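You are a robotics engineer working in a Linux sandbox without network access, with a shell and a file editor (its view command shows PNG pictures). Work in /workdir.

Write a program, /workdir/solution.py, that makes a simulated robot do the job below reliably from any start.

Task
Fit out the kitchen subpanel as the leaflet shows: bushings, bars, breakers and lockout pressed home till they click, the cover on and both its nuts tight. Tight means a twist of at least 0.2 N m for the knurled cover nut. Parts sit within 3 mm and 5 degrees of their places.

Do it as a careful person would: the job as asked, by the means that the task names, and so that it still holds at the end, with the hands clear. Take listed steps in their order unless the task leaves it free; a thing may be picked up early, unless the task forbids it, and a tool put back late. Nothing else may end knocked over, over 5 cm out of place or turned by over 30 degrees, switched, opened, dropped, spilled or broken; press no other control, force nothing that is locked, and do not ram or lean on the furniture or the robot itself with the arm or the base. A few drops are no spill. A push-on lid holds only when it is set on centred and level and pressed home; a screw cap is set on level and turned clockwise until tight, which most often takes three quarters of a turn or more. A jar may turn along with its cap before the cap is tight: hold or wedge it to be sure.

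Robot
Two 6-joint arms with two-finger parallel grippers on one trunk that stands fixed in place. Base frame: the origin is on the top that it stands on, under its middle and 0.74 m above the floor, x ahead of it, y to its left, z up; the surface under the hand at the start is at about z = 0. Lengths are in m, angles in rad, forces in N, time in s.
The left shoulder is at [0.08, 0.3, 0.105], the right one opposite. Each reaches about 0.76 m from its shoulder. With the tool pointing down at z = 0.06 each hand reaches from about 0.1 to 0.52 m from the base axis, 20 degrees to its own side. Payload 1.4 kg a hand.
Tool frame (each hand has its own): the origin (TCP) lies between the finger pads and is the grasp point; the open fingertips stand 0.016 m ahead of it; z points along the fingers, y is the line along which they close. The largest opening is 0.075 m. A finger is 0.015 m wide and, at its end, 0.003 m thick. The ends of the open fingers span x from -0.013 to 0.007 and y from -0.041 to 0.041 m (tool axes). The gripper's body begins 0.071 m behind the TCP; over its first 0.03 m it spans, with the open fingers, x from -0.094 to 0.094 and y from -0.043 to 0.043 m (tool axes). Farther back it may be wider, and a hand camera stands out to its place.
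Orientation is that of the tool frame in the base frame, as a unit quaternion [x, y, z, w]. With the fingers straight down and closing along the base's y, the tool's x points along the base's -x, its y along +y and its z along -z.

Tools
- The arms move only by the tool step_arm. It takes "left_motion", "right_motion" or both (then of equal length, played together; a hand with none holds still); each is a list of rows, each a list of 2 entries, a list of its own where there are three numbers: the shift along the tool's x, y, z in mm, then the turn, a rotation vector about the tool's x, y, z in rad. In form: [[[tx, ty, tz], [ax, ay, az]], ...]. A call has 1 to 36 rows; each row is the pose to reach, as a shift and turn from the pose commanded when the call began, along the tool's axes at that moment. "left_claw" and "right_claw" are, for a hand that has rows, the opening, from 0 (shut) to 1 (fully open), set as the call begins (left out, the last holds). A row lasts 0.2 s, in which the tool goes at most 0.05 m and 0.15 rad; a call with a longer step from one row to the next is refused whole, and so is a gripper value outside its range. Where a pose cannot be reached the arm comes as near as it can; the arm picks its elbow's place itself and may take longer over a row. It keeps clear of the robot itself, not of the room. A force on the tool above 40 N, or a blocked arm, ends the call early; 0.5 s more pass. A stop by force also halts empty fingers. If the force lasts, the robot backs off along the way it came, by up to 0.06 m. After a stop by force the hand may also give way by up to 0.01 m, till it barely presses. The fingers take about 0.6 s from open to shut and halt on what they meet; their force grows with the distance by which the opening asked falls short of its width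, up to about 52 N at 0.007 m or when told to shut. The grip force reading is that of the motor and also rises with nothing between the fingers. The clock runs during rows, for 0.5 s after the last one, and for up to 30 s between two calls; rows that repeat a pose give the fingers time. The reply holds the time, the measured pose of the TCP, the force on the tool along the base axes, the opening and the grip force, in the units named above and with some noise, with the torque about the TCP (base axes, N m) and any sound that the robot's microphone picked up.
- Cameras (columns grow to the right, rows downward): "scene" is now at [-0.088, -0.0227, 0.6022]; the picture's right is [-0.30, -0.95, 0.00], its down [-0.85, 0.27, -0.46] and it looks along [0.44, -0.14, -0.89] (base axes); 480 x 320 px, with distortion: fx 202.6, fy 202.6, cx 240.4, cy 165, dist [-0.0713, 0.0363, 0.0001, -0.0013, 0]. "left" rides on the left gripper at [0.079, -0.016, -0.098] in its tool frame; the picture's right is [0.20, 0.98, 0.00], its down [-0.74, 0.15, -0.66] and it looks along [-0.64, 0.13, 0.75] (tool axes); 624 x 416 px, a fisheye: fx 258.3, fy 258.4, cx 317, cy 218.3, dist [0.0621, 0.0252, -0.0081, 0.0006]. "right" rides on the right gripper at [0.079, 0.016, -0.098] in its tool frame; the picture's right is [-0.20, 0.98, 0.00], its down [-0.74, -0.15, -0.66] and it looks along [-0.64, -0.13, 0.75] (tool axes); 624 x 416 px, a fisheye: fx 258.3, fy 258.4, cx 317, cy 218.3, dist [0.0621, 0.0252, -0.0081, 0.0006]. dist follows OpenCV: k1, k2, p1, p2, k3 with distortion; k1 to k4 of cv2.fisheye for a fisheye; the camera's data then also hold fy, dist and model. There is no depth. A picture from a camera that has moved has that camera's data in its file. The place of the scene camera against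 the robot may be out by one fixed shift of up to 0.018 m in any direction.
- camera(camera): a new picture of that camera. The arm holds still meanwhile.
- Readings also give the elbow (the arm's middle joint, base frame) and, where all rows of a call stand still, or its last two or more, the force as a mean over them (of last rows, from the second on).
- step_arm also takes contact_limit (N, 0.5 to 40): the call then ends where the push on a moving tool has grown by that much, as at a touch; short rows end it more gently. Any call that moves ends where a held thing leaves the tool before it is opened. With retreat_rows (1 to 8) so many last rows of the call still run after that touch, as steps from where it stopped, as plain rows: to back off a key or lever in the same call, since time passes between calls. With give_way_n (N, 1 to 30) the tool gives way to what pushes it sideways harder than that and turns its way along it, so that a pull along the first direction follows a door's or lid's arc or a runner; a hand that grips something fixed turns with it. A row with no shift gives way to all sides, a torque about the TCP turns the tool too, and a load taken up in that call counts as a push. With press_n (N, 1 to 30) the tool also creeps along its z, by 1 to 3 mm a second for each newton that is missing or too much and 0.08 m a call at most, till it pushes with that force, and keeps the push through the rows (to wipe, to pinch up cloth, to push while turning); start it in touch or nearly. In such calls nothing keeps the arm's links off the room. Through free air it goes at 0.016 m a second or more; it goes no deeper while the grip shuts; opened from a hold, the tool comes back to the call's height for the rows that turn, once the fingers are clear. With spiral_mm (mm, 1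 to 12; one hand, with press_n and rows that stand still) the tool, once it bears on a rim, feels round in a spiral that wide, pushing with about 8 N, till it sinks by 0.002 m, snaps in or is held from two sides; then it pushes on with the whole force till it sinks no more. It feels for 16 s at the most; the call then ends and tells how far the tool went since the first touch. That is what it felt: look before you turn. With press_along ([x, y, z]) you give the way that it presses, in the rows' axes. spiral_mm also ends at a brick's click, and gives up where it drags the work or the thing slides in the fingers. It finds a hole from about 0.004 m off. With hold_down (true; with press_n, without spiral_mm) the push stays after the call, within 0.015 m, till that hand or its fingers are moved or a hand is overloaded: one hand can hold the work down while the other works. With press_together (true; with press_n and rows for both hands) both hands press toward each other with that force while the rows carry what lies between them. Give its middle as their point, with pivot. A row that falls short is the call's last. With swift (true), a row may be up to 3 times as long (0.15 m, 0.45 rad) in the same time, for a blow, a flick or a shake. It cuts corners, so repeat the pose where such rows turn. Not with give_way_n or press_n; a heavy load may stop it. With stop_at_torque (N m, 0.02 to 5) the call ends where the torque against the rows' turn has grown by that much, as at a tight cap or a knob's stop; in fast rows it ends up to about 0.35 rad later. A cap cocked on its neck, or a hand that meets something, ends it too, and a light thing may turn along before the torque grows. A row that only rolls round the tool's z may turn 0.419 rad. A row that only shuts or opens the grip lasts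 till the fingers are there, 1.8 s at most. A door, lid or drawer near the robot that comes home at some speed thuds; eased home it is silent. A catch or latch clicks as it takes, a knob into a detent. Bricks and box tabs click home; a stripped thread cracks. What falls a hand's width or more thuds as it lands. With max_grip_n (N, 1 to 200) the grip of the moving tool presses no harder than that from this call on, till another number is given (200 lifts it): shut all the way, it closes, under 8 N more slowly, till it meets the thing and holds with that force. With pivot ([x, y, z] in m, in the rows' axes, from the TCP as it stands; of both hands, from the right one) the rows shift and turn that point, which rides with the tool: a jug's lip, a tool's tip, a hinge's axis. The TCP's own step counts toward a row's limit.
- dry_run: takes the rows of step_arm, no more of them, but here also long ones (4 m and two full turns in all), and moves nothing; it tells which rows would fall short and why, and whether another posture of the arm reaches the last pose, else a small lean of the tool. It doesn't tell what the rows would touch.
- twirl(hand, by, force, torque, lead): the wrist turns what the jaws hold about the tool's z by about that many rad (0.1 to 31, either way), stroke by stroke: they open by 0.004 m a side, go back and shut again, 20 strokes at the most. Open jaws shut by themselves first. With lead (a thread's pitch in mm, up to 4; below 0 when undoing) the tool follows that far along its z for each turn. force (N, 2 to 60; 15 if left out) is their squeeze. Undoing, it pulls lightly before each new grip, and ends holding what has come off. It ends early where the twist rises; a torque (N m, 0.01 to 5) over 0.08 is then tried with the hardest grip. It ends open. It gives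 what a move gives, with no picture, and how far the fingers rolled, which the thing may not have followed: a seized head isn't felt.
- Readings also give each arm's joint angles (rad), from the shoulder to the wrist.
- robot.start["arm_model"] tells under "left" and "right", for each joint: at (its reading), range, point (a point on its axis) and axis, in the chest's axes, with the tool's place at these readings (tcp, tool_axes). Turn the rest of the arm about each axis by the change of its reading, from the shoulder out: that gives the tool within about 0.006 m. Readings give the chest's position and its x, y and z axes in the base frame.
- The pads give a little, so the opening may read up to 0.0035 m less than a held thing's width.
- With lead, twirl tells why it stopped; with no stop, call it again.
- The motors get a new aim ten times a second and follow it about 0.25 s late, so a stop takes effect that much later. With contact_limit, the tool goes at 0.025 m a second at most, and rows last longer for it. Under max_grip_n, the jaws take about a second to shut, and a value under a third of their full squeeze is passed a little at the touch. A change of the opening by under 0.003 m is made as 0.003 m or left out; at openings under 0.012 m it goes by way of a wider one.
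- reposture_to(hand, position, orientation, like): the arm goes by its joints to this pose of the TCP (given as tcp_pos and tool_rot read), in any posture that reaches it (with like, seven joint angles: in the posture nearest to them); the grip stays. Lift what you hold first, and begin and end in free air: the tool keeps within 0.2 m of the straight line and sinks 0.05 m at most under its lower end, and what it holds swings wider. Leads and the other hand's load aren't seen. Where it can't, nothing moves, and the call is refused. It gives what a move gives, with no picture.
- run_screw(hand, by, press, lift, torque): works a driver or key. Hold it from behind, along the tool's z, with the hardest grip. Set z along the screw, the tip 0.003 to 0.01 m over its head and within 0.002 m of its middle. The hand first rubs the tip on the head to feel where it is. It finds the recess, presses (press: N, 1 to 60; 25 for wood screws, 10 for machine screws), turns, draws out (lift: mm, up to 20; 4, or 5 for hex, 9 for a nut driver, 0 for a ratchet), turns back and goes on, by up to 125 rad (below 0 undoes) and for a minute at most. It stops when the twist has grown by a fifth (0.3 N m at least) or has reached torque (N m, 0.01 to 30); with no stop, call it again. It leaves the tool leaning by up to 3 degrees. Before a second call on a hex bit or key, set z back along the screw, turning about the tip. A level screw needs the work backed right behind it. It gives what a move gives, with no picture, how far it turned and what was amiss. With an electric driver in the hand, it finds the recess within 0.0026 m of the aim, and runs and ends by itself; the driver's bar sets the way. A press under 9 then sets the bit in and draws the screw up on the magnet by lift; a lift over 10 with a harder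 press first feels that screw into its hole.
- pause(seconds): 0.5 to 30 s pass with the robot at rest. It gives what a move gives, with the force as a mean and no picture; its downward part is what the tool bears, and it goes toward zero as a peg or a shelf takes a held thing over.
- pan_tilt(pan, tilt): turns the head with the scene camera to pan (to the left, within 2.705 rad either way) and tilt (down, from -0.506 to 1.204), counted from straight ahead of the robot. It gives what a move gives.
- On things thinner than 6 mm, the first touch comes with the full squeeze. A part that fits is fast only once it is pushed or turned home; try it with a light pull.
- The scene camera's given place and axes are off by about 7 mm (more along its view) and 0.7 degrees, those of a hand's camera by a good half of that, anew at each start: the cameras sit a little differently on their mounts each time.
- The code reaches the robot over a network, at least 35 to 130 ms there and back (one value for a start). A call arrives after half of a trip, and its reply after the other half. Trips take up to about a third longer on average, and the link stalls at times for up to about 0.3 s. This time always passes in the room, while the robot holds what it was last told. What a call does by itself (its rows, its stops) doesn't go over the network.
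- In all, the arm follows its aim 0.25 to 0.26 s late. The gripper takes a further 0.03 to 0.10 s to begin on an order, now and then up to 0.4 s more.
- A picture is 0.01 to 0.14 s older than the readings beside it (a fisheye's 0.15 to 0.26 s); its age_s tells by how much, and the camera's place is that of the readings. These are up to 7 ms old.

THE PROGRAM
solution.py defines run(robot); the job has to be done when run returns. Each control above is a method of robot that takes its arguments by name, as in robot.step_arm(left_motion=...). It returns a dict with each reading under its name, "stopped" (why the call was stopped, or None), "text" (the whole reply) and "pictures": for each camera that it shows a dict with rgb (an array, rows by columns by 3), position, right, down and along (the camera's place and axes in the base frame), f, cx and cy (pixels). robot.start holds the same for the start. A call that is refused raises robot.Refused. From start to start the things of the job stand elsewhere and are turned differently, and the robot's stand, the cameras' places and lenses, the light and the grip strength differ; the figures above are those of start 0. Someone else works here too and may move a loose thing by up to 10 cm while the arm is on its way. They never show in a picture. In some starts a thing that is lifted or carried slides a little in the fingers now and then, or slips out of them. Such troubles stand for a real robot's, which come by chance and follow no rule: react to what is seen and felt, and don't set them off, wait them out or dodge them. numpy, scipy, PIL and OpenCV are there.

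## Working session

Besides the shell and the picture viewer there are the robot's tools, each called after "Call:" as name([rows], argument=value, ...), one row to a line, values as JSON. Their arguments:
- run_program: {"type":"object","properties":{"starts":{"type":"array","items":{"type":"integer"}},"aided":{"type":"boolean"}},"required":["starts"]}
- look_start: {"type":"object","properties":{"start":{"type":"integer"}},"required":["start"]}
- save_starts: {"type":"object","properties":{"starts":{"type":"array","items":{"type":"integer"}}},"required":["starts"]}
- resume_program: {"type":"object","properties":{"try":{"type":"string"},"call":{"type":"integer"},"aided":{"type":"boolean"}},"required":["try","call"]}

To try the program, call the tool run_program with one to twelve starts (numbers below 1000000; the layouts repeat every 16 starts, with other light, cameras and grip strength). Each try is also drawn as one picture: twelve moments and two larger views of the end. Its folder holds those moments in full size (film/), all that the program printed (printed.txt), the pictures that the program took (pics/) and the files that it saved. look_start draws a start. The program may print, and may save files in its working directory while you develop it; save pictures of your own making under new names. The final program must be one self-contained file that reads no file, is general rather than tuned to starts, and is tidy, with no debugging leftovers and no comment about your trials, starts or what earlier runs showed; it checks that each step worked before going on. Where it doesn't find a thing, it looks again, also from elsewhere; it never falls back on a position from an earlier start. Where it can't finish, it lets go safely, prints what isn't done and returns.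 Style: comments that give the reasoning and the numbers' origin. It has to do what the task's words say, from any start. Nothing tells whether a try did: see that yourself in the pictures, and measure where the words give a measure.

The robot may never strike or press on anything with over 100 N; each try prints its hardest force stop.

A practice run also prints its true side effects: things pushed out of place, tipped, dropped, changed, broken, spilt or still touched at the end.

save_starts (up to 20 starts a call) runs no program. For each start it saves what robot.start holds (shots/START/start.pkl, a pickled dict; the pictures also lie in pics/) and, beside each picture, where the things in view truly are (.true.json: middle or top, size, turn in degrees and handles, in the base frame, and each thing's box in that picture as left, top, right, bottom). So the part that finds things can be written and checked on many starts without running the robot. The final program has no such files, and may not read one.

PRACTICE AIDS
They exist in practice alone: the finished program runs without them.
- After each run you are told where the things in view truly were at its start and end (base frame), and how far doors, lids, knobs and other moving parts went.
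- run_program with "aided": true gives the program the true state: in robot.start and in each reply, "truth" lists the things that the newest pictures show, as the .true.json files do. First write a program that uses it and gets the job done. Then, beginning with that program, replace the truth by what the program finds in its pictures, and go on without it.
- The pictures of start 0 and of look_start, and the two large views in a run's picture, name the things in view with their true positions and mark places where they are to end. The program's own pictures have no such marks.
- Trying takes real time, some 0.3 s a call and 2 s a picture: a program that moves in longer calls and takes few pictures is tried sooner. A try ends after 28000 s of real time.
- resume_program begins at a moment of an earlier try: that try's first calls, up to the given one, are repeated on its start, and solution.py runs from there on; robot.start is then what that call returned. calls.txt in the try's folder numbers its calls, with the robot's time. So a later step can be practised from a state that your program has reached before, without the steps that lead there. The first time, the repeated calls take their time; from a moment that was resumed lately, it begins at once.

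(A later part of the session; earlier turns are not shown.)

```bash
cd /workdir; sed -n 1,360p src/j_job.py
```

```text
# ----------------------------------------------------------------------------
# Taking and setting down.
# ----------------------------------------------------------------------------

PADS = pose(UP * 12 * MM)  # where the pads bear on a part, in tool axes
GRIPPED = np.r_[np.array([1.5, 0.7, 0.7]) * MM, np.array([0.5, 0.5, 0.7]) * DEG]  # sigmas of a part's pose as it is gripped
SLIP = np.r_[np.array([0.9, 0.4, 3.5]) * MM, np.array([0.7, 3.5, 0.7]) * DEG]     # and of a slide, about PADS
CARRY = CRUISE - 15 * MM   # a part's foot at this height is above the breakers that stand about
# To rake a part in, the hand lies on its side, which keeps the camera off the bench.  Each way to hold it has a
# cost, the hand's yaw and the lean's direction against the way back, the lean (rad), and the opening that lifts
# the hand's body clear while the lower finger does the work.  A finger that is askew lets a round part roll off.
# At the very end of the arm's reach the finger lies LEVEL, and draws the part by the friction on its top.
LEVEL = 1.27
RAKES = sorted((abs(askew) + abs(veer) / 2 + 5 * max(0, lean - 1.1), side * np.pi / 2 + askew, veer, lean, opening)
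               for side in (1, -1) for askew in (0, 0.2, -0.2, 0.4, -0.4) for veer in (0, 0.25, -0.25, 0.5, -0.5)
               for lean, opening in [(0, 0), (0.3, 0), (0.6, 0), (0.7, 0), (0.8, 0), (0.9, 0.025), (1.0, 0.05)]
               + [(lean, FULL_OPENING) for lean in (1.1, 1.19, LEVEL)])
# The hand's pose with a fingertip at the part, that fingertip in tool axes, the opening and the way to go.
Rake = namedtuple("Rake", "T tip opening way cost")


def holds(arm, grip):
    return -4.5 < arm.opening / MM - grip.width < 4.0  # the pads give by up to 3.5 mm


def tips_height(T, opening):
    return apply(T, np.vstack(finger_points(opening)))[:, 2].min()


class Handler(Explorer):
    def look_aside(self, part):
        """Looks at a part in a tight spot from wherever it shows best, and keeps its pose against the box."""
        world, others = self.world, self.world.things(part)
        stations = [(arm, q) for arm in self.arms for yaw in np.arange(0, 360, 20) * DEG
                    if (q := vantage(arm, part.middle, yaw, 0.2, self.obstacles(arm))) is not None]
        if not stations:
            return
        arm, q = max(stations, key=lambda s: (1 + 0.3 * (s[0] is self.out))
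                     * len(s[0].view_of(self.robot.start["pictures"][s[0].side], s[1]).outline(part, others)[0]))
        self.go(arm, q, FULL_OPENING)
        view = arm.look()
        world.update(view)
        box = world.see_box(arm, view) if part.seen_in is view else None
        if box is not None:
            T, sight = inv(box) @ part.T, (part.middle - view.place[:3, 3]) @ box[:3, :3]
            part.by_box = T if world.in_box(part) else shifted(T, -sight * part.at(T).foot / sight[2])  # both stand on the bench
            part.T = settled(part.kind, world.box.T @ part.by_box)
            dev_print("  aside", T[:3, 3], part.by_box[:3, 3])  #DEV

    def locate(self, arm, part):
        """Looks, and tells whether the part's pose is now known in this view: by itself, or by way of the box."""
        view, before = arm.look(), part.T
        self.world.update(view)
        if part not in self.world.loose:
            raise Trouble(f"the {part.kind} isn't where it was")
        if part.seen_in is not view:
            box = None if part.by_box is None else self.world.see_box(arm, view)
            if box is None:
                dev_print("  UNSEEN", part.kind)  #DEV
                return False
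            part.T = settled(part.kind, self.world.box.T @ part.by_box)
            arm.calibration.values[10:13] += (self.world.box.T @ part.by_box - box @ part.by_box)[:3, 3]  # the box stands fast
        if not MARKS[part.kind].period and part.T[2, 2] * before[2, 2] > 0.999:  # a round part's turn means nothing
            part.T = pose(part.T[:3, 3], before[:3, :3])
        return True

    def hover(self, arm, part, then):
        """Chooses a grasp and looks from high above it and again from close by, since the part may
        have been moved.  Returns the grasp, and how far above it the hand is."""
        grasp, unseen = None, 0
        for _ in range(8):
            before = part.T
            if grasp is None:
                grasp, height = best_grasp(arm, part, self.obstacles(arm, part), then), None
                if grasp is None:
                    raise Trouble(f"the {part.kind} can't be gripped where it is")
            grip, T = grasp.grip, part.T @ grasp.reach
            opening, high = opening_for(grip, grip.play), max(CRUISE - part.foot - grip.low * MM, (grip.top - grip.low + 14) * MM)
            low = high if high < 55 * MM else (grip.top - grip.low + 14) * MM
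            if height is None:
                try:
                    self.go(arm, above(arm, T, high), max(opening, WIDE))
                except Trouble:
                    part.shunned.append(T)
                    raise
                height = high
            else:
                arm.free_move(climb(arm, T, height, low))
                height = low
            if not self.locate(arm, part):
                part.shunned.append(T)
                grasp, unseen = None, unseen + 1
                if unseen == 2:
                    self.look_aside(part)
                continue
            shift = twist_to(before, part.T)
            dev_print("  pick", arm.side, part.kind, round(height / MM), (shift * TW).round(1), "z", round(part.foot / MM, 1), "cost", round(grasp.cost, 2), "lean", round(np.arccos(-grasp.hold[2, 2]), 2), round(norm(twist_to(grasp.hold, grasp.reach)[3:]), 2), "play", grip.play, grip.x)  #DEV
            if norm(shift[:3]) > 15 * MM or norm(shift[3:]) > 10 * DEG \
                    or awkwardness(arm, part.T @ grasp.reach, opening, self.obstacles(arm, part), margin=0.3) == np.inf:
                grasp = None
            elif height == low:
                return grasp, height
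        self.world.loose = [other for other in self.world.loose if other is not part]
        raise Trouble(f"the {part.kind} can't be made out")

    def feel_bench(self, arm, part, T, opening):
        """One picture tells a small part's distance only to some mm.  A light touch on the bench
        beside it tells its height, and with that where along the line of sight it is."""
        drop = tips_height(T, opening) - part.foot
        if abs(part.foot) > 12 * MM or awkwardness(arm, raised(T, -drop), opening, self.obstacles(arm, part), margin=0.3) == np.inf:
            return
        arm.line(raised(T, 10 * MM - drop), pace=0.3, rest=0)
        arm.touch(4, 19 * MM)
        rise = tips_height(arm.T, opening) - part.foot
        dev_print("  bench", round(rise / MM, 1), arm.force)  #DEV
        if abs(rise) > 8.5 * MM:
            self.back_off(arm, opening)
            raise Trouble(f"the fingers don't get down beside the {part.kind}")
        sight = unit(part.middle - part.seen_in.place[:3, 3])  # the shallower it is, the less the height tells
        part.T = shifted(part.T, np.r_[sight[:2] * rise * sight[2] / max(sight[2] ** 2, 0.5), rise])

    def grip_part(self, arm, part, grasp, height):
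        """From that height above the grasp, goes down and shuts the fingers.  Returns the pose aimed at."""
        grip, T = grasp.grip, part.T @ grasp.reach
        opening, start = opening_for(grip, grip.play), (grip.top - grip.low + 5) * MM
        part.unsure = True  # if this fails, the fingers may have knocked it over
        arm.free_move(climb(arm, T, height, start), opening, rest=0)
        arm.settle(arm.calibration.tool(above(arm, T, start)), TIPS, 1.0 * MM)
        if grip.low < 16 and part.kind != "cover" and not (grip.yaws and part.tipped):
            self.feel_bench(arm, part, T, opening)
        T = raised(part.T @ grasp.reach, 6 * MM * grip.rests)
        arm.line(T, pace=0.3, rest=0)
        if arm.force[2] > 12:  # friction alone reads under 5 N here; shutting now would flick the part away
            self.back_off(arm, opening)
            raise Trouble(f"a finger has come down on something by the {part.kind}")
        arm.settle(T, TIPS, 0.8 * MM)
        if grip.rests:
            arm.touch(4, 12 * MM)
        dev_print("  at grasp", (arm.T[:3, 3] - (part.T @ grasp.reach)[:3, 3]).round(4) * 1000, arm.force)  #DEV
        arm.grip(0.0, max_grip_n=200)
        dev_print("  gripped", round(arm.opening / MM, 1), grip.width, (arm.T[:3, 3] - (part.T @ grasp.reach)[:3, 3]).round(4) * 1000, arm.force)  #DEV
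        if not holds(arm, grip):
            self.back_off(arm, opening)
            raise Trouble(f"the fingers missed the {part.kind}")
        return T

    def pick(self, arm, part, then):
        """Grips a part and lifts it.  `then` tells for each grasp the cost of what is to follow."""
        dev_tag("pick")  #DEV
        self.last_seen = part.middle
        try:
            grasp, height = self.hover(arm, part, then)
            T = self.grip_part(arm, part, grasp, height)
        except Trouble:
            part.shunned.append(arm.T)
            raise
        self.world.loose.remove(part)
        # The pads centre the part between them; along them it stays where the hand came to stand.
        hold = grasp.hold if grasp.grip.rests else moved(grasp.hold, twist_to(T, arm.T) * (1, 0, 1, 0, 1, 0))
        arm.held, arm.grasp, self.last_seen = Thing(part.kind, inv(hold)), grasp, part.middle
        shown = self.note_hold(arm)
        self.draw_out(arm)
        arm.free_move(climb(arm, arm.T, 0, max(CARRY - part.foot, 20 * MM), arm.held.T[:3, 3]), rest=0)
        if not shown:
            self.note_hold(arm)

    def draw_out(self, arm):
        """The box stands on feet, and a corner of the cover may lie under it.  Then the cover is slid out before it's lifted."""
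        part, things = arm.held.at(arm.T @ arm.held.T), self.obstacles(arm)
        body = np.pad(apply(raised(part.T, -part.foot), part.shape.points), ((0, 0), (0, 1)))

        def gap(shifts):
            return min(clearance(body + np.r_[shift, 0], things) for shift in shifts)

        def overhead(way):
            return gap(way + UP * h for h in (0.012, 0.03, 0.06))

        if part.kind != "cover" or overhead(0 * UP) > 5 * MM:
            return
        needed = min(4 * MM, gap([0 * UP]) - MM)
        for length, yaw in itertools.product(np.arange(0.01, 0.13, 0.01), np.arange(0, 360, 15) * DEG):
            way = length * rot(UP * yaw)[:, 0]
            if overhead(way) > 10 * MM and gap(np.linspace(0 * way, way, 12)) > needed \
                    and awkwardness(arm, shifted(arm.T, way), arm.opening, things, 20 * MM) < np.inf:
                dev_print("  draw out", way)  #DEV
                return arm.line(shifted(arm.T, way + UP * 2 * MM), pace=0.15)

    def note_hold(self, arm):
        """Keeps how the part looks in the fingers, best while it still stands where it was seen.
        Returns whether most of it showed."""
        view, pads, part = arm.look(), arm.T @ PADS, arm.held.at(arm.T @ arm.held.T)
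        fits = [view.fit(part.at(shifted(part.T, arm.T[:3, 0] * along)), self.world.things(), spread_for(arm.held.T, GRIPPED), (4, 3, 2, 2))
                for along in (0, 4 * MM, -4 * MM)]  # shutting may have pushed it along the pads
        fit = max(fits, key=lambda fit: fit.share + 0.1 * (fit is fits[0]))
        dev_print("    hold", round(fit.share, 2), fit.count, (twist_to(pads, fit.T @ inv(part.T) @ pads) * TW).round(1))  #DEV
        if fit.share > 0.6 and fit.count >= 25:
            part.T = fit.T
        P, *looks = view.edges_on(part, self.world.things())
        arm.held.T, arm.as_gripped = inv(arm.T) @ part.T, (inv(pads) @ part.T, [apply(inv(pads) @ part.T, P)] + looks)
        return fit.count >= 0.6 * len(view.outline(part, [])[0])

    def see_held(self, arm, view):
        """Measures how far the part has slid along the pads or turned between them since it was gripped.
        Returns whether it could be made out."""
        if not holds(arm, arm.grasp.grip):
            raise Trouble(f"the {arm.held.kind} has slipped out")
        (first, edges), pads = arm.as_gripped, arm.T @ PADS

        def outline(T):
            shown = view.shows(apply(T, edges[0]))
            return [column[shown] for column in edges]

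        fit = view.adjust(arm.T @ arm.held.T @ inv(first), SLIP, outline, (2, 2))
        wide = max((view.adjust(moved(pads, np.array(guess) * SLIP), SLIP, outline, (10, 6, 4, 2, 2))
                    for guess in ((0, 0, 0, 0, 0, 0), (0, 0, 2, 0, 0, 0), (0, 0, 0, 0, 2, 0), (0, 0, 0, 0, -2, 0))), key=lambda f: f.share)
        dev_print("    held", fit.count, *(f"{f.share:.2f} {(twist_to(pads, f.T) * TW)[[0, 2, 4]].round(1)}" for f in (fit, wide)), round(arm.opening / MM, 1))  #DEV
        # By chance 0.2 of the edges find a match where they were, and 0.35 somewhere near.
        fit = wide if wide.share > max(fit.share + 0.05, 0.4) else fit
        if fit.share < 0.3:
            return False
        # Under a pixel is the measure's own scatter.
        motion = np.linalg.norm(view.pixel(apply(fit.T, edges[0])) - view.pixel(apply(pads, edges[0])), axis=1).mean()
        arm.held.T = inv(arm.T) @ (fit.T if motion > 1.0 else pads) @ first
        if motion > 1.0: dev_print("    SLID", round(motion, 1), (twist_to(pads, fit.T) * TW)[[0, 2, 4]].round(1))  #DEV
        return True

    def back_off(self, arm, opening):
        """Lets go and rises straight up."""
        arm.held = None
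        arm.grip(opening)
        arm.free_move(climb(arm, arm.T, 0, max(25 * MM, CRUISE + 5 * MM - apply(arm.T, TIPS)[2])))

    def free_spots(self, outline, near):
        """Poses on the bench, nearest to a point first, with a finger's room all round these points."""
        things = self.world.things()
        sides = [np.linspace(a, b, 2 + int((b - a) / 0.016)) for a, b in zip(outline.min(0)[:2], outline.max(0)[:2])]
        skirt = np.pad(grid(*sides), ((0, 0), (0, 2)), constant_values=0.012)
        spots = CELLS[on_bench(CELLS[:, :2] + 0.06) & on_bench(CELLS[:, :2] - 0.06)]
        feet = np.array([arm.chain.base for arm in self.arms] + [SHAPES["mast"].middle * (1, 1, 0)] + self.blocked)  # a hand needs room by these
        spots = [spot for spot in spots if spot[0] > 0.13 and np.linalg.norm(feet - spot, axis=1).min() > 0.18]
        for (x, y, _), yaw in itertools.product(sorted(spots, key=lambda spot: norm(spot[:2] - near[:2])), sorted(range(-150, 181, 30), key=abs)):
            if clearance(placed(T := flat(x, y, yaw * DEG), skirt), things) > 0.016:
                yield T

    def plan_setting_down(self, arm, then):
        """The held part's poses as it is let go and after that: as nearly upright as can be, and easy for the right hand."""
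        kind, grasp, hold, best = arm.held.kind, arm.grasp, inv(arm.held.T), (np.inf, None, None)
        between = (self.world.box.T[:3, 3] + arm.chain.base) / 2
        options = RELEASES[kind][:1] if grasp.grip.yaws else itertools.chain(
            *(releases_for(arm, kind, T, grasp.grip) for T in (hold, grasp.hold)))
        for release in itertools.islice(options, 6):
            outline, tried = np.vstack([apply(T, arm.held.shape.points) for T in (release.T, release.rest)]), 0
            for T in self.free_spots(outline, between):
                hand, there = T @ release.T @ hold, Thing(kind, T @ release.rest)
                folded = max(0, -1.8 - arm.solve(hand)[2])  # with the elbow bent much more, the wrist meets the arm's base
                cost = folded + awkwardness(arm, hand, opening_for(grasp.grip, 6), self.obstacles(arm), 15 * MM) if folded < 0.4 else np.inf
                if cost < best[0] and above(arm, hand, CARRY, arm.held.middle) is not None \
                        and (again := best_grasp(self.right, there, self.obstacles(self.right), ferrying if there.tipped else then, best[0] - cost)):
                    best = (cost + again.cost, T @ release.T, there.T)
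                tried += best[0] < np.inf
                if best[0] < 0.45 + 1.8 * there.tipped or tried > 900:
                    break
            if best[0] < np.inf:
                dev_print("  set down at", best[1][:3, 3], "up", best[1][2, :3].round(2), round(best[0], 2), arm.solve(best[1] @ hold).round(2))  #DEV
                return best[1:]
        raise Trouble(f"there is no room to set the {kind} down")

    def set_down(self, arm, then):
        dev_tag("set down")  #DEV
        kind, grip, foot = arm.held.kind, arm.grasp.grip, arm.held.middle
        place, rest = self.plan_setting_down(arm, then)
        self.go(arm, above(arm, place @ inv(arm.held.T), CARRY, foot))
        view = arm.look()
        self.see_held(arm, view)  # however it hangs in the fingers, it is best off on the bench
        self.world.update(view, [arm.held.at(arm.T @ arm.held.T)])
        T = place @ inv(arm.held.T)
        if clearance(placed(T, arm.hand(held=arm.held)), self.world.loose) < 3 * MM or not clears_bench(arm.hand(), raised(T, 8 * MM)):
            raise Trouble(f"something is in the {kind}'s way")
        arm.free_move(climb(arm, T, CARRY, 12 * MM, foot))
        arm.touch(4, 24 * MM)
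        dev_print("  down", (twist_to(place, arm.T @ arm.held.T) * TW).round(1), arm.force)  #DEV
        arm.look()  #DEV
        if twist_to(place, arm.T @ arm.held.T)[2] > 8 * MM:  # the bench's height is known to half of that
            self.blocked.append(place[:3, 3])
            raise Trouble(f"the {kind} has come down on something")
        part = Thing(kind, shifted(rest, (arm.T @ arm.held.T - place)[:3, 3]))
        part.facing, part.unsure = 1.0, self.world.upset
        self.world.loose.append(part)
        if abs(T[2, 1]) > 0.4:  # a bar that leans on the lower finger sinks with it, and then slides off it
            arm.held = None
            for opening in np.linspace(arm.opening, FULL_OPENING, 5)[1:]:
                arm.grip(opening, 0.4)
                arm.look()  #DEV
            arm.line(shifted(arm.T, -np.sign(T[2, 1]) * unit(T[:3, 1] * (1, 1, 0)) * 25 * MM), pace=0.15)
            arm.look()  #DEV
        self.back_off(arm, max(arm.opening, opening_for(grip, 6)))
        return part

    def plan_rake(self, arm, part):
        """The handiest way to draw a part to where it can be gripped, or None."""
        others, best = self.obstacles(arm, part), Rake(*[None] * 4, np.inf)
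        body = np.c_[apply(part.T, part.shape.points), np.zeros(len(part.shape.points))]
        needed, top = min(5 * MM, clearance(body, others) - 0.3 * MM), np.r_[part.middle[:2], body[:, 2].max()]

        @functools.lru_cache(None)
        def gripping(*way):
            grasps = (best_grasp(hand, part.at(shifted(part.T, way)), self.obstacles(hand, part), ferrying) for hand in self.arms)
            return next((grasp.cost - ferrying(grasp) for grasp in grasps if grasp), np.inf)

        for yaw in np.arange(0, 360, 15) * DEG:
            back = rot(UP * yaw)[:, 0]
            ways = [-length * back for length in (0.035, 0.06, 0.09, 0.13)
                    if min(clearance(body - np.r_[length * f * back, 0], others) for f in (0.1, 0.25, 0.5, 0.75, 1)) >= needed]
            behind = part.middle + back * (((body[:, :3] - part.middle) @ back).max() + 5 * MM)
            behind[2] = top[2] - 4 * MM
            for cost, turn, veer, lean, opening in RAKES * bool(ways):
                if cost > best.cost:
                    break
                R = hand_down(yaw + turn, lean * rot(UP * (yaw + veer))[:2, 0])
                tip = np.array([1 * MM, -np.sign(R[2, 1]) * (opening / 2 + FINGER[0, 4]), TIP])
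                T = pose((top if lean == LEVEL else behind) - R @ tip, R)
                cost, worst = cost + shunning(part, T), awkwardness(arm, T, opening, others, 10 * MM)
                for way in ways:
                    if cost + worst < best.cost:
                        worst = max(worst, *(awkwardness(arm, shifted(T, way * f), opening, others, 10 * MM) for f in (0.6, 1)))
                    if cost + worst < best.cost and (total := cost + worst + gripping(*way) + 0.4 * (norm(way) > 0.1)) < best.cost \
                            and above(arm, T, CARRY, tip) is not None:
                        best = Rake(T, tip, opening, way, total)
        return best if best.cost < np.inf else None

    def rake(self, arm, part, plan):
        """Draws a low part that no grip gets at to where one does, under a fingertip that bears lightly on its far edge."""
        dev_tag("rake")  #DEV
        self.last_seen, (T, tip, opening, way, _) = part.middle, plan
        dev_print("  rake", arm.side, part.T[:3, 3], arm.solve(T).round(2), tip, opening, way, plan.cost)  #DEV
        part.shunned.append(T)  # till it has worked
        for height in (CARRY, 25 * MM):
            self.go(arm, above(arm, T, height, tip), opening)
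            before = part.middle
            self.locate(arm, part)
            T = shifted(T, part.middle - before)
            if awkwardness(arm, T, opening, self.obstacles(arm, part), margin=0.3) == np.inf or norm(part.middle - before) > 15 * MM:
                return
        arm.line(raised(T, 9 * MM), opening)
        arm.settle(raised(T, 9 * MM), tip)
        arm.touch(4, 18 * MM)
        dev_print("  rake on", ((apply(arm.T, tip) - apply(T, tip)) * 1000).round(1), arm.force)  #DEV
        arm.look()  #DEV
        start = arm.calibration.tool(arm.chain.solve(arm.aim) - arm.bias)
        arm.press(3, arm.rows_to(shifted(start, way), 0.12))
        dev_print("  raked", ((apply(arm.T, tip) - apply(T, tip)) * 1000).round(1), arm.force)  #DEV
        arm.look()  #DEV
        part.T, part.by_box, part.shunned = shifted(part.T, way), None, []
        self.back_off(arm, opening)
        self.world.update(arm.look())


# ----------------------------------------------------------------------------
```

```bash
cd /workdir; sed -n 360,703p src/j_job.py
```

```text
# ----------------------------------------------------------------------------
# Doing the job.
# ----------------------------------------------------------------------------

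ATTEMPTS = 8
MISHAPS = (Trouble, ValueError, IndexError, cv2.error)  # a fit on a useless picture may also fail in the numbers
STROKE = 225 * DEG  # as far as the wrist rolls, and five of the eight flats as which a nut's knurl grips
# Where to try a part that stands on a rim: first along the way that the camera faces, of which it is least sure.
PECKS = np.array([(1, 0), (-1, 0), (0, 1), (0, -1), (2, 0), (-2, 0), (1, 1), (-1, -1), (1, -1), (-1, 1), (0, 0)]) * (2.2, 1.8) * MM
THREAD = 6 * MM     # a nut that is set on its stud stands this far above the cover; a turn takes it down 1 mm


class Job(Handler):
    def cost_of_fitting(self, step):
        """For the right hand: a function from a grasp to the cost of fitting the part with it."""
        known, places = {}, same_places(step.kind, self.world.box.T @ step.seat)

        def cost(grasp):
            hold = grasp.hold if MARKS[step.kind].period else flat(0, 0, -facing(grasp.hold)) @ grasp.hold
            key = (grasp.grip, tuple(hold.round(4).ravel()))
            if key not in known:  # a pinch is only for turning a part over, and a nut is turned about the tool's z
                known[key] = np.inf if not grasp.grip.yaws or step.kind == "nut" and hold[2, 2] > -0.999 else best_place(
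                    self.right, step.kind, hold, grasp.grip, places, self.obstacles(self.right), step.stops[-1])[0]
            # A bar's tipping is watched while it is pressed, and that hardly shows beside fingers that lean far.
            return known[key] + 3 * max(0, math.acos(min(1, -hold[2, 2])) - 0.35) * (step.kind in BARS)
        return cost

    def fetch(self, step):
        """Gets a part for this step into the right hand, by way of a nearer spot if need be."""
        world, then = self.world, self.cost_of_fitting(step)
        ways = [(self.right, then), (self.right, ferrying), (self.left, ferrying)]
        looked = False
        for _ in range(6):
            if not world.of_kind(step.kind):
                self.seek(step.kind)
            # One that has come to lie in the box would be in the way of the others.
            parts = [part for part in world.of_kind(step.kind) if world.in_box(part)] or world.of_kind(step.kind)
            if not parts:
                raise Trouble(f"no {step.kind} is to be seen")
            plans = [(grasp.cost, part, arm, after) for part in parts for arm, after in ways
                     if (grasp := best_grasp(arm, part, self.obstacles(arm, part), after))]
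            if plans:
                _, part, arm, after = min(plans, key=lambda plan: plan[0])
                self.pick(arm, part, after)
                if after is then:
                    return
                part = self.set_down(arm, then)
                if not part.tipped:
                    return self.pick(self.right, part, then)
                continue
            self.last_seen = parts[0].middle
            if not looked:  # a few mm may make the difference
                for part in parts:
                    self.look_aside(part)
                looked = True
                continue
            rakes = [(arm, part, plan) for part in parts for arm in self.arms
                     if part.kind in LOW_PARTS and (plan := self.plan_rake(arm, part))]
            if not rakes:
                break
            self.rake(*min(rakes, key=lambda rake: rake[2].cost))
        world.loose = [part for part in world.loose if part.kind != step.kind]  # they may have been seen wrongly
        raise Trouble(f"no {step.kind} is within reach")

    def see_bar_end(self, seat):
        """Against the bench, the steps at a bar's end may have been taken for one another.  Over the black rail they can't be."""
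        arm = self.right
        over = pose(apply(self.world.box.T, (20 * MM, 0, RAIL_FLOOR * MM)), seat[:3, :3])
        if (goal := above(arm, over @ inv(arm.held.T), 30 * MM, arm.held.T[:3, 3])) is None:
            return
        self.go(arm, goal)
        self.see_held(arm, view := arm.look())
        if abs(along := view.bar_shift(arm.held.at(arm.T @ arm.held.T))) > 1.2 * MM:  # less is this measure's own scatter
            shift = pose((0, along, 0))
            arm.held.T, arm.as_gripped = arm.held.T @ shift, (arm.as_gripped[0] @ shift, arm.as_gripped[1])

    def align(self, step):
        """Brings the held part to just above its seat.  One picture shows both it and the box, so
        what is left of the calibration's error drops out.  Returns where the seat seems to be."""
        arm, world = self.right, self.world
        dev_tag("align")  #DEV
        places = same_places(step.kind, world.box.T @ step.seat)
        cost, seat = best_place(arm, step.kind, inv(arm.held.T), arm.grasp.grip, places, self.obstacles(arm), step.stops[-1], 0.3)
        if cost == np.inf:
            raise Trouble(f"the {step.kind} can't be fitted as it is held")
        if step.kind in BARS:
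            self.see_bar_end(seat)
        in_box, height = inv(world.box.T) @ seat, step.stops[0]
        self.go(arm, above(arm, seat @ inv(arm.held.T), height, arm.held.T[:3, 3]))
        for stop in step.stops:
            if stop != height:
                arm.free_move(climb(arm, seat @ inv(arm.held.T), height, stop, arm.held.T[:3, 3], 0.3))
                height = stop
            for _ in range(3):
                view = arm.look()
                if not self.see_held(arm, view):
                    raise Trouble(f"the {step.kind} isn't seen in the fingers")
                box = world.see_box(arm, view, [arm.held.at(arm.T @ arm.held.T)])
                if box is None:
                    raise Trouble("the box isn't seen")
                seat, foot = box @ in_box, arm.held.T[:3, 3]
                off = twist_to(raised(seat, stop), arm.T @ arm.held.T)
                dev_print("  align", step.kind, round(stop / MM), (off * TW).round(1))  #DEV
                goal = above(arm, seat @ inv(arm.held.T), stop, foot)
                if goal is None:
                    raise Trouble(f"the {step.kind}'s seat is out of reach as it is held")
                arm.settle(arm.calibration.tool(goal), foot, 0.5 * MM)
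                if norm(off[:2]) < (2.5 if stop == step.stops[-1] else 5) * MM:
                    break
        return seat

    def hop(self, step, place):
        """Lifts the part off a rim and brings it over another place: the wrist is too soft to slide it there."""
        arm, stop = self.right, step.stops[-1]
        height = twist_to(place, arm.T @ arm.held.T)[2]
        if height > stop - 0.5 * MM:
            raise Trouble(f"the {step.kind} meets something too soon")
        arm.look()  #DEV
        T = raised(place @ inv(arm.held.T), max(stop, height + 3.5 * MM))
        arm.line(raised(arm.T, max(stop - height, 3.5 * MM)), rest=0)
        arm.line(T, rest=0)
        arm.settle(T, arm.held.T[:3, 3], 0.5 * MM)

    def lower_into(self, step, seat):
        """Lowers the part till it bears on something, and if that is a rim, tries a little to the side.  Returns where
        the seat is found to be.  Every rim is 7.5 mm or more above the seat, or 5 mm above the start of a nut's thread."""
        arm, place = self.right, seat
        dev_tag("press")  #DEV
        for peck in PECKS @ flat(0, 0, facing(arm.T))[:3, :2].T:
            arm.touch(5, step.stops[-1] + 4 * MM, -seat[:3, 2])
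            if step.kind == "main":  # held by its sides, it tips between the pads if one end is on the rail's lip
                self.see_held(arm, arm.look())
            off = twist_to(seat, arm.T @ arm.held.T)
            dev_print("  lowered", "(0, 0)" if place is seat else tuple((twist_to(seat, place)[:2] / MM).round(1).tolist()), (off * TW).round(1), arm.force)  #DEV
            if arm.snapped or off[2] < (THREAD + 2.5 * MM if step.kind == "nut" else 5 * MM) and norm(off[3:5]) < 2.2 * DEG:
                return place
            self.hop(step, place := shifted(seat, peck))
        raise Trouble(f"the {step.kind} doesn't go in")

    def press_bar_in(self, step, seat):
        """A holder takes its bar from only 1 mm off, and the bar's height tells too little, so it is held till its catch is heard.
        With one end on the rim it tips between the pads.  Then it is tried toward its low end, half as far after going past."""
        arm, place, stride = self.right, seat, 0.0
        dev_tag("press")  #DEV

        def bear(force, most=0.0):
            arm.touch(force, most, -seat[:3, 2])
            if not arm.snapped:
                self.see_held(arm, arm.look())
            dev_print("  lowered", "(0, 0)" if place is seat else tuple((twist_to(seat, place)[:2] / MM).round(1).tolist()), (twist_to(seat, arm.T @ arm.held.T) * TW).round(1), arm.force)  #DEV
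            return twist_to(seat, arm.T @ arm.held.T)

        for peck in PECKS @ flat(0, 0, facing(arm.T))[:3, :2].T:
            off = bear(10, step.stops[-1] + 4 * MM)
            if not arm.snapped and abs(off[3]) < 2.2 * DEG and off[2] < 8 * MM:  # as high as the rim
                self.press_till_it_snaps(seat)
                off = bear(3)
            if arm.snapped:
                return
            if abs(off[3]) > 1.2 * DEG:
                stride = -np.sign(off[3]) * max(abs(stride or 1.8 * MM) / (1 + (stride * off[3] > 0)), 0.7 * MM)
            self.hop(step, place := place @ pose((0, stride, 0)) if abs(off[3]) > 1.2 * DEG else shifted(seat, peck))
        raise Trouble(f"the {step.kind} doesn't go in")

    def press_till_it_snaps(self, seat):
        """Pushes ever harder.  The controller's push ends at 30 N and a catch may need 45 N, so the
        last of it comes from aiming deeper, which the robot's own force stop bounds."""
        arm, down = self.right, -seat[:3, 2]
        for force in (14, 21, 30):
            if not arm.snapped:
                arm.press(force, arm.still(1.4), down)
                dev_print("  press", force, ((arm.T[:3, 3] - seat[:3, 3]) * 1000).round(1), arm.force, round(arm.opening / MM, 1))  #DEV
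        for _ in range(3):
            if arm.snapped or arm.nudge(2 * MM * down):
                break
            dev_print("  nudge", ((arm.T[:3, 3] - seat[:3, 3]) * 1000).round(1), arm.force)  #DEV

    def press_from_above(self, step, seat):
        """With the fingertips on its top the part is free to find its own way down."""
        arm, grip = self.right, PRESSES[step.kind]
        dev_tag("press top")  #DEV
        options = [(lean + awkwardness(arm, T, opening_for(grip, 0), self.obstacles(arm), 12 * MM), T) for yaw in grip.yaws
                   for lean in (0, 0.15, 0.3) for T in [seat @ grasp_of(grip, yaw * DEG, lean, 0).hold]]
        cost, T = min(options, key=lambda option: option[0])
        if cost == np.inf:
            raise Trouble(f"the fingers don't get at the {step.kind}'s top")
        self.go(arm, above(arm, T, 25 * MM), opening_for(grip, 0))
        arm.free_move(climb(arm, T, 25 * MM, 9 * MM, pace=0.3), rest=0)
        arm.settle(raised(T, 9 * MM), TIPS)
        arm.touch(5, 12 * MM)
        dev_print("  on top", (arm.T[:3, 3] - T[:3, 3]).round(4) * 1000, arm.force)  #DEV
        self.press_till_it_snaps(seat)
        arm.touch(3)
        self.back_off(arm, arm.opening)

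    def tighten(self, seat):
        """Turns the nut clockwise, stroke by stroke, till it twice running resists with 0.33 N m: well over
        the 0.2 N m asked.  Under a 40 N grip the fingers would ride over the knurl at 0.7 N m."""
        arm = self.right
        dev_tag("tighten")  #DEV
        foot, opening = arm.held.T[:3, 3], opening_for(arm.grasp.grip, 7)
        first = arm.T
        axis = flat(*apply(first, foot)[:2])
        middle = facing(first) - arm.q[5]  # the way the hand faces in the middle of its roll
        # After the first stroke the fingertips stay 5.5 mm above the cover, and the nut sinks between them.
        later = seat[2, 3] + 5.5 * MM - tips_height(first, opening)

        def at(turn, rise):
            return raised(axis @ flat(0, 0, middle + turn - facing(first)) @ inv(axis) @ first, rise)

        def rows(a, b, rises, step):
            n = 2 + int(abs(b - a) / step)
            return [arm.solve(at(*pair)) for pair in np.linspace((a, rises[0]), (b, rises[1]), n)[1:]] + [arm.solve(at(b, rises[1]))]

        arm.bias, rises, stops = np.zeros(6), (-1 * MM, -2 * MM), 0
        for _ in range(18):  # the thread's six turns take ten strokes
            began = wrap(facing(arm.T) - middle)
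            stopped = arm.play(rows(began, -STROKE / 2, rises, 0.06 if stops else 0.135), stop_at_torque=0.33)
            ended = wrap(facing(arm.T) - middle)
            dev_print("  stroke", round(began, 2), round(ended, 2), (apply(inv(seat) @ arm.T, foot) * 1000).round(1), arm.force, arm.reply["right_torque"], round(arm.opening / MM, 1))  #DEV
            if stopped and "torque" not in stopped:
                break
            stops = stops + 1 if stopped else 0
            if stops > 1 and began - ended < 0.7:
                return True
            if not stopped or ended < 0.8 - STROKE / 2:
                rises = (later + 0.6 * MM, later - 0.6 * MM)
                arm.grip(opening, 0.6)
                arm.play(rows(ended, STROKE / 2, (rises[1], rises[0]), 0.35), swift=True)
                arm.settle(at(STROKE / 2, rises[0]), foot, 1.5 * MM)
                arm.grip(0.0, 1.0, max_grip_n=40)
                if not holds(arm, arm.grasp.grip):
                    break
        return False

    def see_seated(self, step):
        """The part as it is seen at its seat, or None; and where the seat seems to be."""
        dev_tag("check")  #DEV
        arm, world = self.right, self.world
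        seat = world.box.T @ step.seat
        for turn in (None, 0, 60, -60):
            if turn is not None:
                goal = vantage(arm, seat[:3, 3], yaw_of(seat) + turn * DEG, 0.2, self.obstacles(arm) + [Thing(step.kind, seat)])
                if goal is None:
                    continue
                self.go(arm, goal)
            view = arm.look()
            box = world.see_box(arm, view, [Thing(step.kind, world.box.T @ step.seat)])
            if box is not None:
                seat = box @ step.seat
                fit = view.fit(Thing(step.kind, seat), [world.box.at(box)], spread_of(3, 4, 2, 3), (8, 5, 3, 2))
                dev_print("  check", round(fit.share, 2), fit.count, (twist_to(seat, fit.T) * TW).round(1))  #DEV
                if fit.share > 0.5 and fit.count >= FEW:
                    return Thing(step.kind, fit.T), seat
        return None, seat

    def fit_part(self, step):
        arm, world = self.right, self.world
        if not arm.held:
            self.fetch(step)
        arm.snapped, seat = False, self.align(step)
        dev_checkpoint("aligned")  #DEV
        if step.kind in BARS:
            self.press_bar_in(step, seat)
        elif step.kind == "nut":
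            fast = self.tighten(self.lower_into(step, seat))
        else:
            seat = self.lower_into(step, seat)
            if step.kind in PRESSES:
                self.press_till_it_snaps(seat)
            arm.touch(3, down=-seat[:3, 2])
        self.back_off(arm, opening_for(arm.grasp.grip, RELEASE))
        part, seat = self.see_seated(step)
        if step.kind in PRESSES and part and not arm.snapped:
            self.press_from_above(step, seat)
            part, seat = self.see_seated(step)
        off = twist_to(seat, part.T) if part else np.full(6, np.inf)
        in_place = norm(off[:2]) < 3.5 * MM and off[2] < 6 * MM and norm(off[3:5]) < 5 * DEG
        if not (arm.snapped if step.kind in PRESSES else in_place and (step.kind != "nut" or fast)):
            if part:
                part.unsure = True
                world.loose.append(part)
            self.last_seen = seat[:3, 3]
            raise Trouble(f"the {step.kind} isn't home")
        dev_print("  DONE", step.kind, "in place", int(in_place))  #DEV
        world.add_to_box(step)
        arm.calibration.refit(world.box.T)

    def recover(self, step, keep):
        """After a trouble: gets the hand up, and empty unless it may keep the part for another try."""
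        arm, self.world.upset = self.out, True
        dev_tag("recover")  #DEV
        arm.look()  #DEV
        if arm.held and holds(arm, arm.grasp.grip):
            part = arm.held.at(arm.T @ arm.held.T)
            arm.free_move(climb(arm, arm.T, 0, max(10 * MM, CARRY - part.foot), arm.held.middle))
            if not keep or arm is not self.right or not arm.grasp.grip.yaws:
                self.set_down(arm, self.cost_of_fitting(step))
            return
        slipped = arm.held
        self.back_off(arm, max(arm.opening, 20 * MM) + 4 * MM)
        self.world.update(arm.look())
        if slipped:  # till it is found it may be in the way of anything
            self.last_seen = arm.T[:3, 3]
            self.seek(slipped.kind)

    def do(self, step):
        """After a trouble the same hold gets a second try; then the part is set down and taken anew."""
        for attempt in range(ATTEMPTS):
            try:
                if attempt:
                    dev_checkpoint("trouble")  #DEV
                    self.recover(step, keep=attempt % 2 == 1)
                return self.fit_part(step)
            except MISHAPS as trouble:
                dev_trouble(trouble)  #DEV
                why = trouble
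        raise Trouble(why)

    def finish(self, step):
        """Sets down what is still held, and takes the hands clear."""
        for _ in range(3):
            try:
                if step:
                    self.recover(step, keep=False)
                return self.go(self.out, self.parked(self.out))
            except MISHAPS as trouble:
                dev_trouble(trouble)  #DEV
                print(f"The {self.out.side} arm didn't get clear: {trouble}.")


def run(robot):
    job, step = Job(robot), None
    try:
        job.get_ready()
        for step in STEPS:
            job.do(step)
        step = None
        print("All parts are in, the cover is on, both nuts are tight and the lockout is on.")
    except MISHAPS as trouble:
        left = STEPS[len(job.world.fitted):]
        print(f"Stopped, as {trouble}.  Not fitted: {', '.join(step.kind for step in left)}.")
    if job.out:
        job.finish(step)
```

```bash
cd /workdir; sed -i '392s/range(6)/range(8)/' src/j_job.py; sed -n 392p src/j_job.py; cp -r src src_058; dev/res.sh; wc -l solution.py; cat src/i_job.py
```

```text
        for _ in range(8):
2716 solution.py


# ----------------------------------------------------------------------------
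# Getting to know the place.
# ----------------------------------------------------------------------------

# Views of the box that exercise every joint: the point looked at (mm, box axes), the way the
# camera faces (degrees), its distance (m), and the hand's lean outward and sideways.
CALIBRATION_VIEWS = dict(
    right=[(-10, 0, 0, 0.27, 0, 0), (-10, 0, 85, 0.25, 0, 0), (0, 0, 30, 0.26, 0.5, 0.25), (-30, -30, -45, 0.22, 0, 0)],
    left=[(0, 30, -60, 0.28, 0, 0), (0, 30, -110, 0.26, 0, 0), (0, 40, -10, 0.26, 0, 0), (-20, 20, -55, 0.3, 0.6, 0.2)])
PARKED_SWING = dict(right=-60 * DEG, left=40 * DEG)  # out of the other arm's way and of the scene camera's
CELLS = np.c_[grid(*(np.arange(a + 0.02, b, 0.02) for a, b in BENCH.T))]
CELLS = np.c_[CELLS, np.full(len(CELLS), 0.01)]


class Explorer:
    def __init__(self, robot):
        self.robot = robot
        self.right, self.left = self.arms = Arm(robot, "right"), Arm(robot, "left")
        self.world = World(self.arms)
        self.out = None  # the arm that is at work; the other one is parked
        self.last_seen = np.zeros(3)  # where the part at work was last known to be
        self.blocked = []  # spots that looked free, but where a part came down on something

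    def obstacles(self, arm, but=None):
        other = self.left if arm is self.right else self.right
        return self.world.things(but) + [Thing("parked arm", flat(*other.chain.base[:2], PARKED_SWING[other.side])),
                                         Thing("wall", flat(BENCH[1, 0] + 10 * MM, 0))]

    def parked(self, arm):
        return tucked(arm, np.r_[PARKED_SWING[arm.side], np.zeros(5)])

    def go(self, arm, goal, opening=None, but=None):
        """Through the air to the joint angles `goal`."""
        if self.out not in (None, arm):
            self.go(self.out, self.parked(self.out))
        self.out = arm
        hand = arm.hand(max(arm.opening, opening or 0), arm.held)
        way = None if goal is None else route(arm, goal, self.obstacles(arm, but), hand)
        if way is None:
            raise Trouble(f"no clear way for the {arm.side} arm")
        arm.follow(way, opening, 0.6 if arm.held else 1.0)

    def scene_view(self, pan, tilt):
        self.robot.pan_tilt(pan=pan, tilt=tilt)
        pic = self.robot.camera(camera="scene")["pictures"]["scene"]
        return View(pic, camera_place(pic))

    def find_box(self):
        """The box and the leaflet, roughly, from the head.  Returns the view that showed them."""
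        pic = self.robot.start["pictures"]["scene"]
        others = (self.scene_view(pan, tilt) for tilt in (1.1, 0.85) for pan in (-0.5, 0.0, 0.5))
        for view in itertools.chain([View(pic, camera_place(pic))], others):
            fit = self.world.first_sight_of_box(view, np.arange(-42, 43, 6) * DEG)
            if fit:
                self.world.box = Thing("box", flat(*fit.T[:2, 3], yaw_of(fit.T)))
                self.world.leaflet = Thing("leaflet", Finder(view).leaflet(self.world.box)[1])
                return view
        raise Trouble("the box isn't to be seen")

    def calibrate(self, arm):
        world, calibration = self.world, arm.calibration
        view, fit = arm.find_fingers(arm.view_of(self.robot.start["pictures"][arm.side]))
        dev_print(arm.side, "fingers", fit.share)  #DEV
        if fit.share > 0.6:
            calibration.note_fingers(view, fit)
            calibration.refit(world.box.T)
        views = CALIBRATION_VIEWS[arm.side]
        for k, (x, y, yaw, distance, lean, side) in enumerate(views * 2):
            if k >= len(views) and len(calibration.sightings) >= 3:
                return
            point, distance = apply(world.box.T, (x * MM, y * MM, 0.02)), distance + 0.02 * (k >= len(views))
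            goal = vantage(arm, point, yaw_of(world.box.T) + yaw * DEG, distance, self.obstacles(arm), lean, side)
            if goal is None:
                continue
            self.go(arm, goal)
            view = arm.look()
            if not calibration.sightings or world.see_box(arm, view) is None:
                fit = world.first_sight_of_box(view, yaw_of(world.box.T) + np.arange(-12, 13, 3) * DEG)
                dev_print("    first sight", fit and (round(fit.share, 2), twist_to(world.box.T, fit.T) * TW))  #DEV
                if fit:
                    calibration.note_box(arm.q, view, fit)
            calibration.refit(world.box.T)
        if len(calibration.sightings) < 2:
            raise Trouble(f"the {arm.side} hand's camera doesn't find the box")

    def get_ready(self):
        world = self.world
        scene = self.find_box()
        dev_tag("cal")  #DEV
        self.out = self.left
        # The arm tells better than the head where the box is, so all that the head saw moves along.
        self.right.calibration.spread[10:12] = 20 * MM
        self.calibrate(self.right)
        shift = self.right.calibration.drift() * (1, 1, 0)
        self.right.calibration.values[10:13] -= shift
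        world.box.T, world.leaflet.T, scene.place = (shifted(T, -shift) for T in (world.box.T, world.leaflet.T, scene.place))
        self.calibrate(self.left)
        # The hands look first where the head sees something that is neither wood nor known.
        interest, shown = np.full(len(CELLS), 0.3), scene.shows(CELLS)
        uv = scene.pixel(CELLS[shown])
        wood = cv2.erode(Finder(scene).likeness("wood"), np.ones((5, 5)))[tuple(uv.round().astype(int).T[::-1])]
        interest[shown] = np.where(scene.trace(world.fixed(), uv).thing < 0, 1.03 - np.clip(2 * wood, 0, 1), 0.2)
        self.survey(interest, world.missing)

    def stations(self, arm):
        """Places to look at the bench from, each with the cells that it shows well."""
        pic = self.robot.start["pictures"][arm.side]
        for swing, radius, turn in itertools.product(np.arange(-80, 61, 14) * DEG, (0.17, 0.3, 0.43, 0.56, 0.66), (0, -0.8, 0.8, -1.5, 1.5)):
            point = arm.chain.base + (radius * math.cos(swing), radius * math.sin(swing), 0.02)
            q = vantage(arm, point, swing + turn, 0.26, self.obstacles(arm)) if on_bench(point[:2]) else None
            if q is not None:
                view = arm.view_of(pic, q)
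                shown = view.shows(CELLS) & (np.linalg.norm(CELLS - view.place[:3, 3], axis=1) < 0.34)
                for corner in grid(*[(-9 * MM, 9 * MM)] * 2):  # half a part is too little to find it by
                    shown[shown] = view.trace(self.world.fixed(), view.pixel(CELLS[shown] + np.r_[corner, 0])).thing < 0
                yield arm, q, shown

    def seek(self, kind):
        """Looks for a part that is lost, first round where it last was."""
        near = np.exp(-0.5 * (np.linalg.norm((CELLS - self.last_seen)[:, :2], axis=1) / 0.07) ** 2)
        self.survey(0.02 + near, lambda: kind in self.world.missing())

    def survey(self, interest, wanted):
        """Looks from wherever most of the interesting cells show, till nothing is wanted any more.
        About twenty views cover the bench, with the gap behind the box."""
        dev_tag("survey")  #DEV
        stations = [station for arm in self.arms if not arm.held for station in self.stations(arm)]
        for _ in range(30):
            if not wanted() or not stations:
                return
            gains = [interest[shown].sum() / (1 + 0.3 * abs(q[0] - arm.q[0]) + 0.3 * abs(q[5]) + 1.5 * (arm is not self.out))
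                     for arm, q, shown in stations]
            arm, q, shown = stations.pop(int(np.argmax(gains)))
            try:
                self.go(arm, q, FULL_OPENING)
            except Trouble:
                continue
            self.world.update(arm.look())
            interest[shown] *= 0.2
            dev_print("survey", arm.side, q.round(2), "missing", self.world.missing())  #DEV
```

Call:
run_program(starts=[303,319,304,301])

```text
start 303: the program ran to its end; ended at 1700 s after 897 calls; force stops 0; side effects: none; picture: runs/058_start303/film.png
truly, at the start (base frame, m): subpanel cover middle [0.318, 0.161, 0.015], turned -78.0 degrees; cable bushing middle [0.143, -0.36, 0.011], turned -103.0 degrees; cable bushing middle [0.153, -0.461, 0.011], turned -69.0 degrees; cable bushing middle [0.233, -0.448, 0.011], turned -88.0 degrees; cable bushing middle [0.223, -0.611, 0.011], turned -104.0 degrees; white neutral bar middle [0.525, 0.014, 0.011], turned -116.0 degrees; green ground bar middle [0.475, 0.071, 0.011], turned -92.0 degrees; wide main breaker middle [0.428, -0.409, 0.034], turned -70.0 degrees; yellow topped breaker middle [0.334, -0.532, 0.034], turned -82.0 degrees; blue topped breaker middle [0.311, -0.395, 0.034], turned -99.0 degrees; white topped breaker middle [0.502, -0.579, 0.034], turned -94.0 degrees; yellow topped breaker middle [0.452, -0.532, 0.034], turned -89.0 degrees; yellow topped breaker middle [0.338, -0.636, 0.034], turned -72.0 degrees; blue topped breaker middle [0.323, -0.478, 0.034], turned -91.0 degrees; knurled cover nut middle [0.443, -0.093, 0.007], turned -86.0 degrees; knurled cover nut middle [0.602, 0.071, 0.007], turned -116.0 degrees
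truly, at the end (base frame, m): subpanel cover middle [0.329, -0.201, 0.077], turned -90.0 degrees; wide main breaker middle [0.375, -0.116, 0.054], turned -90.0 degrees; yellow topped breaker middle [0.375, -0.158, 0.054], turned -90.0 degrees; blue topped breaker middle [0.375, -0.186, 0.054], turned -90.0 degrees; white topped breaker middle [0.375, -0.214, 0.054], turned -90.0 degrees; yellow topped breaker middle [0.375, -0.27, 0.054], turned -90.0 degrees; yellow topped breaker middle [0.375, -0.242, 0.054], turned -90.0 degrees; blue topped breaker middle [0.375, -0.298, 0.054], turned -90.0 degrees; knurled cover nut middle [0.3, -0.319, 0.072], turned -106.0 degrees; knurled cover nut middle [0.3, -0.081, 0.072], turned -73.0 degrees; handle lockout middle [0.365, -0.116, 0.086], turned 90.0 degrees

start 319: the program ran to its end; ended at 1537 s after 765 calls; force stops 0; side effects: none; picture: runs/058_start319/film.png
truly, at the start (base frame, m): subpanel cover middle [0.318, 0.161, 0.015], turned -78.0 degrees; cable bushing middle [0.143, -0.36, 0.011], turned -103.0 degrees; cable bushing middle [0.153, -0.461, 0.011], turned -69.0 degrees; cable bushing middle [0.233, -0.448, 0.011], turned -88.0 degrees; cable bushing middle [0.223, -0.611, 0.011], turned -104.0 degrees; white neutral bar middle [0.525, 0.014, 0.011], turned -116.0 degrees; green ground bar middle [0.475, 0.071, 0.011], turned -92.0 degrees; wide main breaker middle [0.428, -0.409, 0.034], turned -70.0 degrees; yellow topped breaker middle [0.334, -0.532, 0.034], turned -82.0 degrees; blue topped breaker middle [0.311, -0.395, 0.034], turned -99.0 degrees; white topped breaker middle [0.502, -0.579, 0.034], turned -94.0 degrees; yellow topped breaker middle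 [0.452, -0.532, 0.034], turned -89.0 degrees; yellow topped breaker middle [0.338, -0.636, 0.034], turned -72.0 degrees; blue topped breaker middle [0.323, -0.478, 0.034], turned -91.0 degrees; knurled cover nut middle [0.443, -0.093, 0.007], turned -86.0 degrees; knurled cover nut middle [0.602, 0.071, 0.007], turned -116.0 degrees
truly, at the end (base frame, m): subpanel cover middle [0.33, -0.2, 0.077], turned -90.0 degrees; wide main breaker middle [0.375, -0.116, 0.054], turned -90.0 degrees; yellow topped breaker middle [0.375, -0.158, 0.054], turned -90.0 degrees; blue topped breaker middle [0.375, -0.186, 0.054], turned -90.0 degrees; white topped breaker middle [0.375, -0.214, 0.054], turned -90.0 degrees; yellow topped breaker middle [0.375, -0.27, 0.054], turned -90.0 degrees; yellow topped breaker middle [0.375, -0.242, 0.054], turned -90.0 degrees; blue topped breaker middle [0.375, -0.298, 0.054], turned -90.0 degrees; knurled cover nut middle [0.3, -0.319, 0.072], turned 147.0 degrees; knurled cover nut middle [0.3, -0.081, 0.072], turned -88.0 degrees; handle lockout middle [0.365, -0.116, 0.086], turned 90.0 degrees

start 304: the program ran to its end; ended at 1514 s after 807 calls; force stops 0; side effects: none; picture: runs/058_start304/film.png
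truly, at the start (base frame, m): subpanel cover middle [0.284, 0.178, 0.015], turned -111.0 degrees; cable bushing middle [0.182, -0.287, 0.011], turned -65.0 degrees; cable bushing middle [0.152, -0.374, 0.011], turned -94.0 degrees; cable bushing middle [0.175, -0.453, 0.011], turned -76.0 degrees; cable bushing middle [0.244, -0.588, 0.011], turned -120.0 degrees; white neutral bar middle [0.464, 0.069, 0.011], turned -77.0 degrees; green ground bar middle [0.568, 0.144, 0.011], turned -119.0 degrees; wide main breaker middle [0.425, -0.367, 0.034], turned -106.0 degrees; yellow topped breaker middle [0.326, -0.487, 0.034], turned -91.0 degrees; blue topped breaker middle [0.315, -0.335, 0.034], turned -105.0 degrees; white topped breaker middle [0.501, -0.511, 0.034], turned -99.0 degrees; yellow topped breaker middle [0.453, -0.45, 0.034], turned -99.0 degrees; yellow topped breaker middle [0.432, -0.569, 0.034], turned -78.0 degrees; blue topped breaker middle [0.314, -0.416, 0.034], turned -86.0 degrees; knurled cover nut middle [0.58, 0.051, 0.007], turned -98.0 degrees; knurled cover nut middle [0.652, 0.069, 0.007], turned -125.0 degrees
truly, at the end (base frame, m): subpanel cover middle [0.329, -0.151, 0.077], turned -90.0 degrees; wide main breaker middle [0.375, -0.066, 0.054], turned -90.0 degrees; yellow topped breaker middle [0.375, -0.192, 0.054], turned -90.0 degrees; blue topped breaker middle [0.375, -0.136, 0.054], turned -90.0 degrees; white topped breaker middle [0.375, -0.164, 0.054], turned -90.0 degrees; yellow topped breaker middle [0.375, -0.108, 0.054], turned -90.0 degrees; yellow topped breaker middle [0.375, -0.22, 0.054], turned -90.0 degrees; blue topped breaker middle [0.375, -0.248, 0.054], turned -90.0 degrees; knurled cover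 nut middle [0.3, -0.269, 0.072], turned 152.0 degrees; knurled cover nut middle [0.3, -0.031, 0.072], turned 127.0 degrees; handle lockout middle [0.365, -0.066, 0.086], turned 90.0 degrees

start 301: the program ran to its end; ended at 1574 s after 848 calls; force stops 0; side effects: none; picture: runs/058_start301/film.png
truly, at the start (base frame, m): subpanel cover middle [0.268, 0.164, 0.015], turned -99.0 degrees; cable bushing middle [0.196, -0.365, 0.011], turned -93.0 degrees; cable bushing middle [0.198, -0.465, 0.011], turned -55.0 degrees; cable bushing middle [0.178, -0.518, 0.011], turned -90.0 degrees; cable bushing middle [0.196, -0.596, 0.011], turned -124.0 degrees; white neutral bar middle [0.549, 0.016, 0.011], turned -68.0 degrees; green ground bar middle [0.52, 0.129, 0.011], turned -95.0 degrees; wide main breaker middle [0.435, -0.398, 0.034], turned -72.0 degrees; yellow topped breaker middle [0.332, -0.543, 0.034], turned -77.0 degrees; blue topped breaker middle [0.31, -0.38, 0.034], turned -86.0 degrees; white topped breaker middle [0.549, -0.561, 0.034], turned -89.0 degrees; yellow topped breaker middle [0.422, -0.482, 0.034], turned -106.0 degrees; yellow topped breaker middle [0.413, -0.613, 0.034], turned -83.0 degrees; blue topped breaker middle [0.318, -0.474, 0.034], turned -100.0 degrees; knurled cover nut middle [0.428, 0.12, 0.007], turned -56.0 degrees; knurled cover nut middle [0.62, 0.009, 0.007], turned -82.0 degrees
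truly, at the end (base frame, m): subpanel cover middle [0.329, -0.201, 0.077], turned -90.0 degrees; cable bushing middle [0.262, -0.11, 0.018], turned -51.0 degrees; wide main breaker middle [0.375, -0.116, 0.054], turned -90.0 degrees; yellow topped breaker middle [0.375, -0.242, 0.054], turned -90.0 degrees; blue topped breaker middle [0.375, -0.186, 0.054], turned -90.0 degrees; white topped breaker middle [0.375, -0.214, 0.054], turned -90.0 degrees; yellow topped breaker middle [0.375, -0.158, 0.054], turned -90.0 degrees; yellow topped breaker middle [0.375, -0.27, 0.054], turned -90.0 degrees; blue topped breaker middle [0.375, -0.298, 0.054], turned -90.0 degrees; knurled cover nut middle [0.3, -0.081, 0.072], turned -72.0 degrees; knurled cover nut middle [0.3, -0.319, 0.072], turned -91.0 degrees; handle lockout middle [0.365, -0.116, 0.086], turned 89.0 degrees
```

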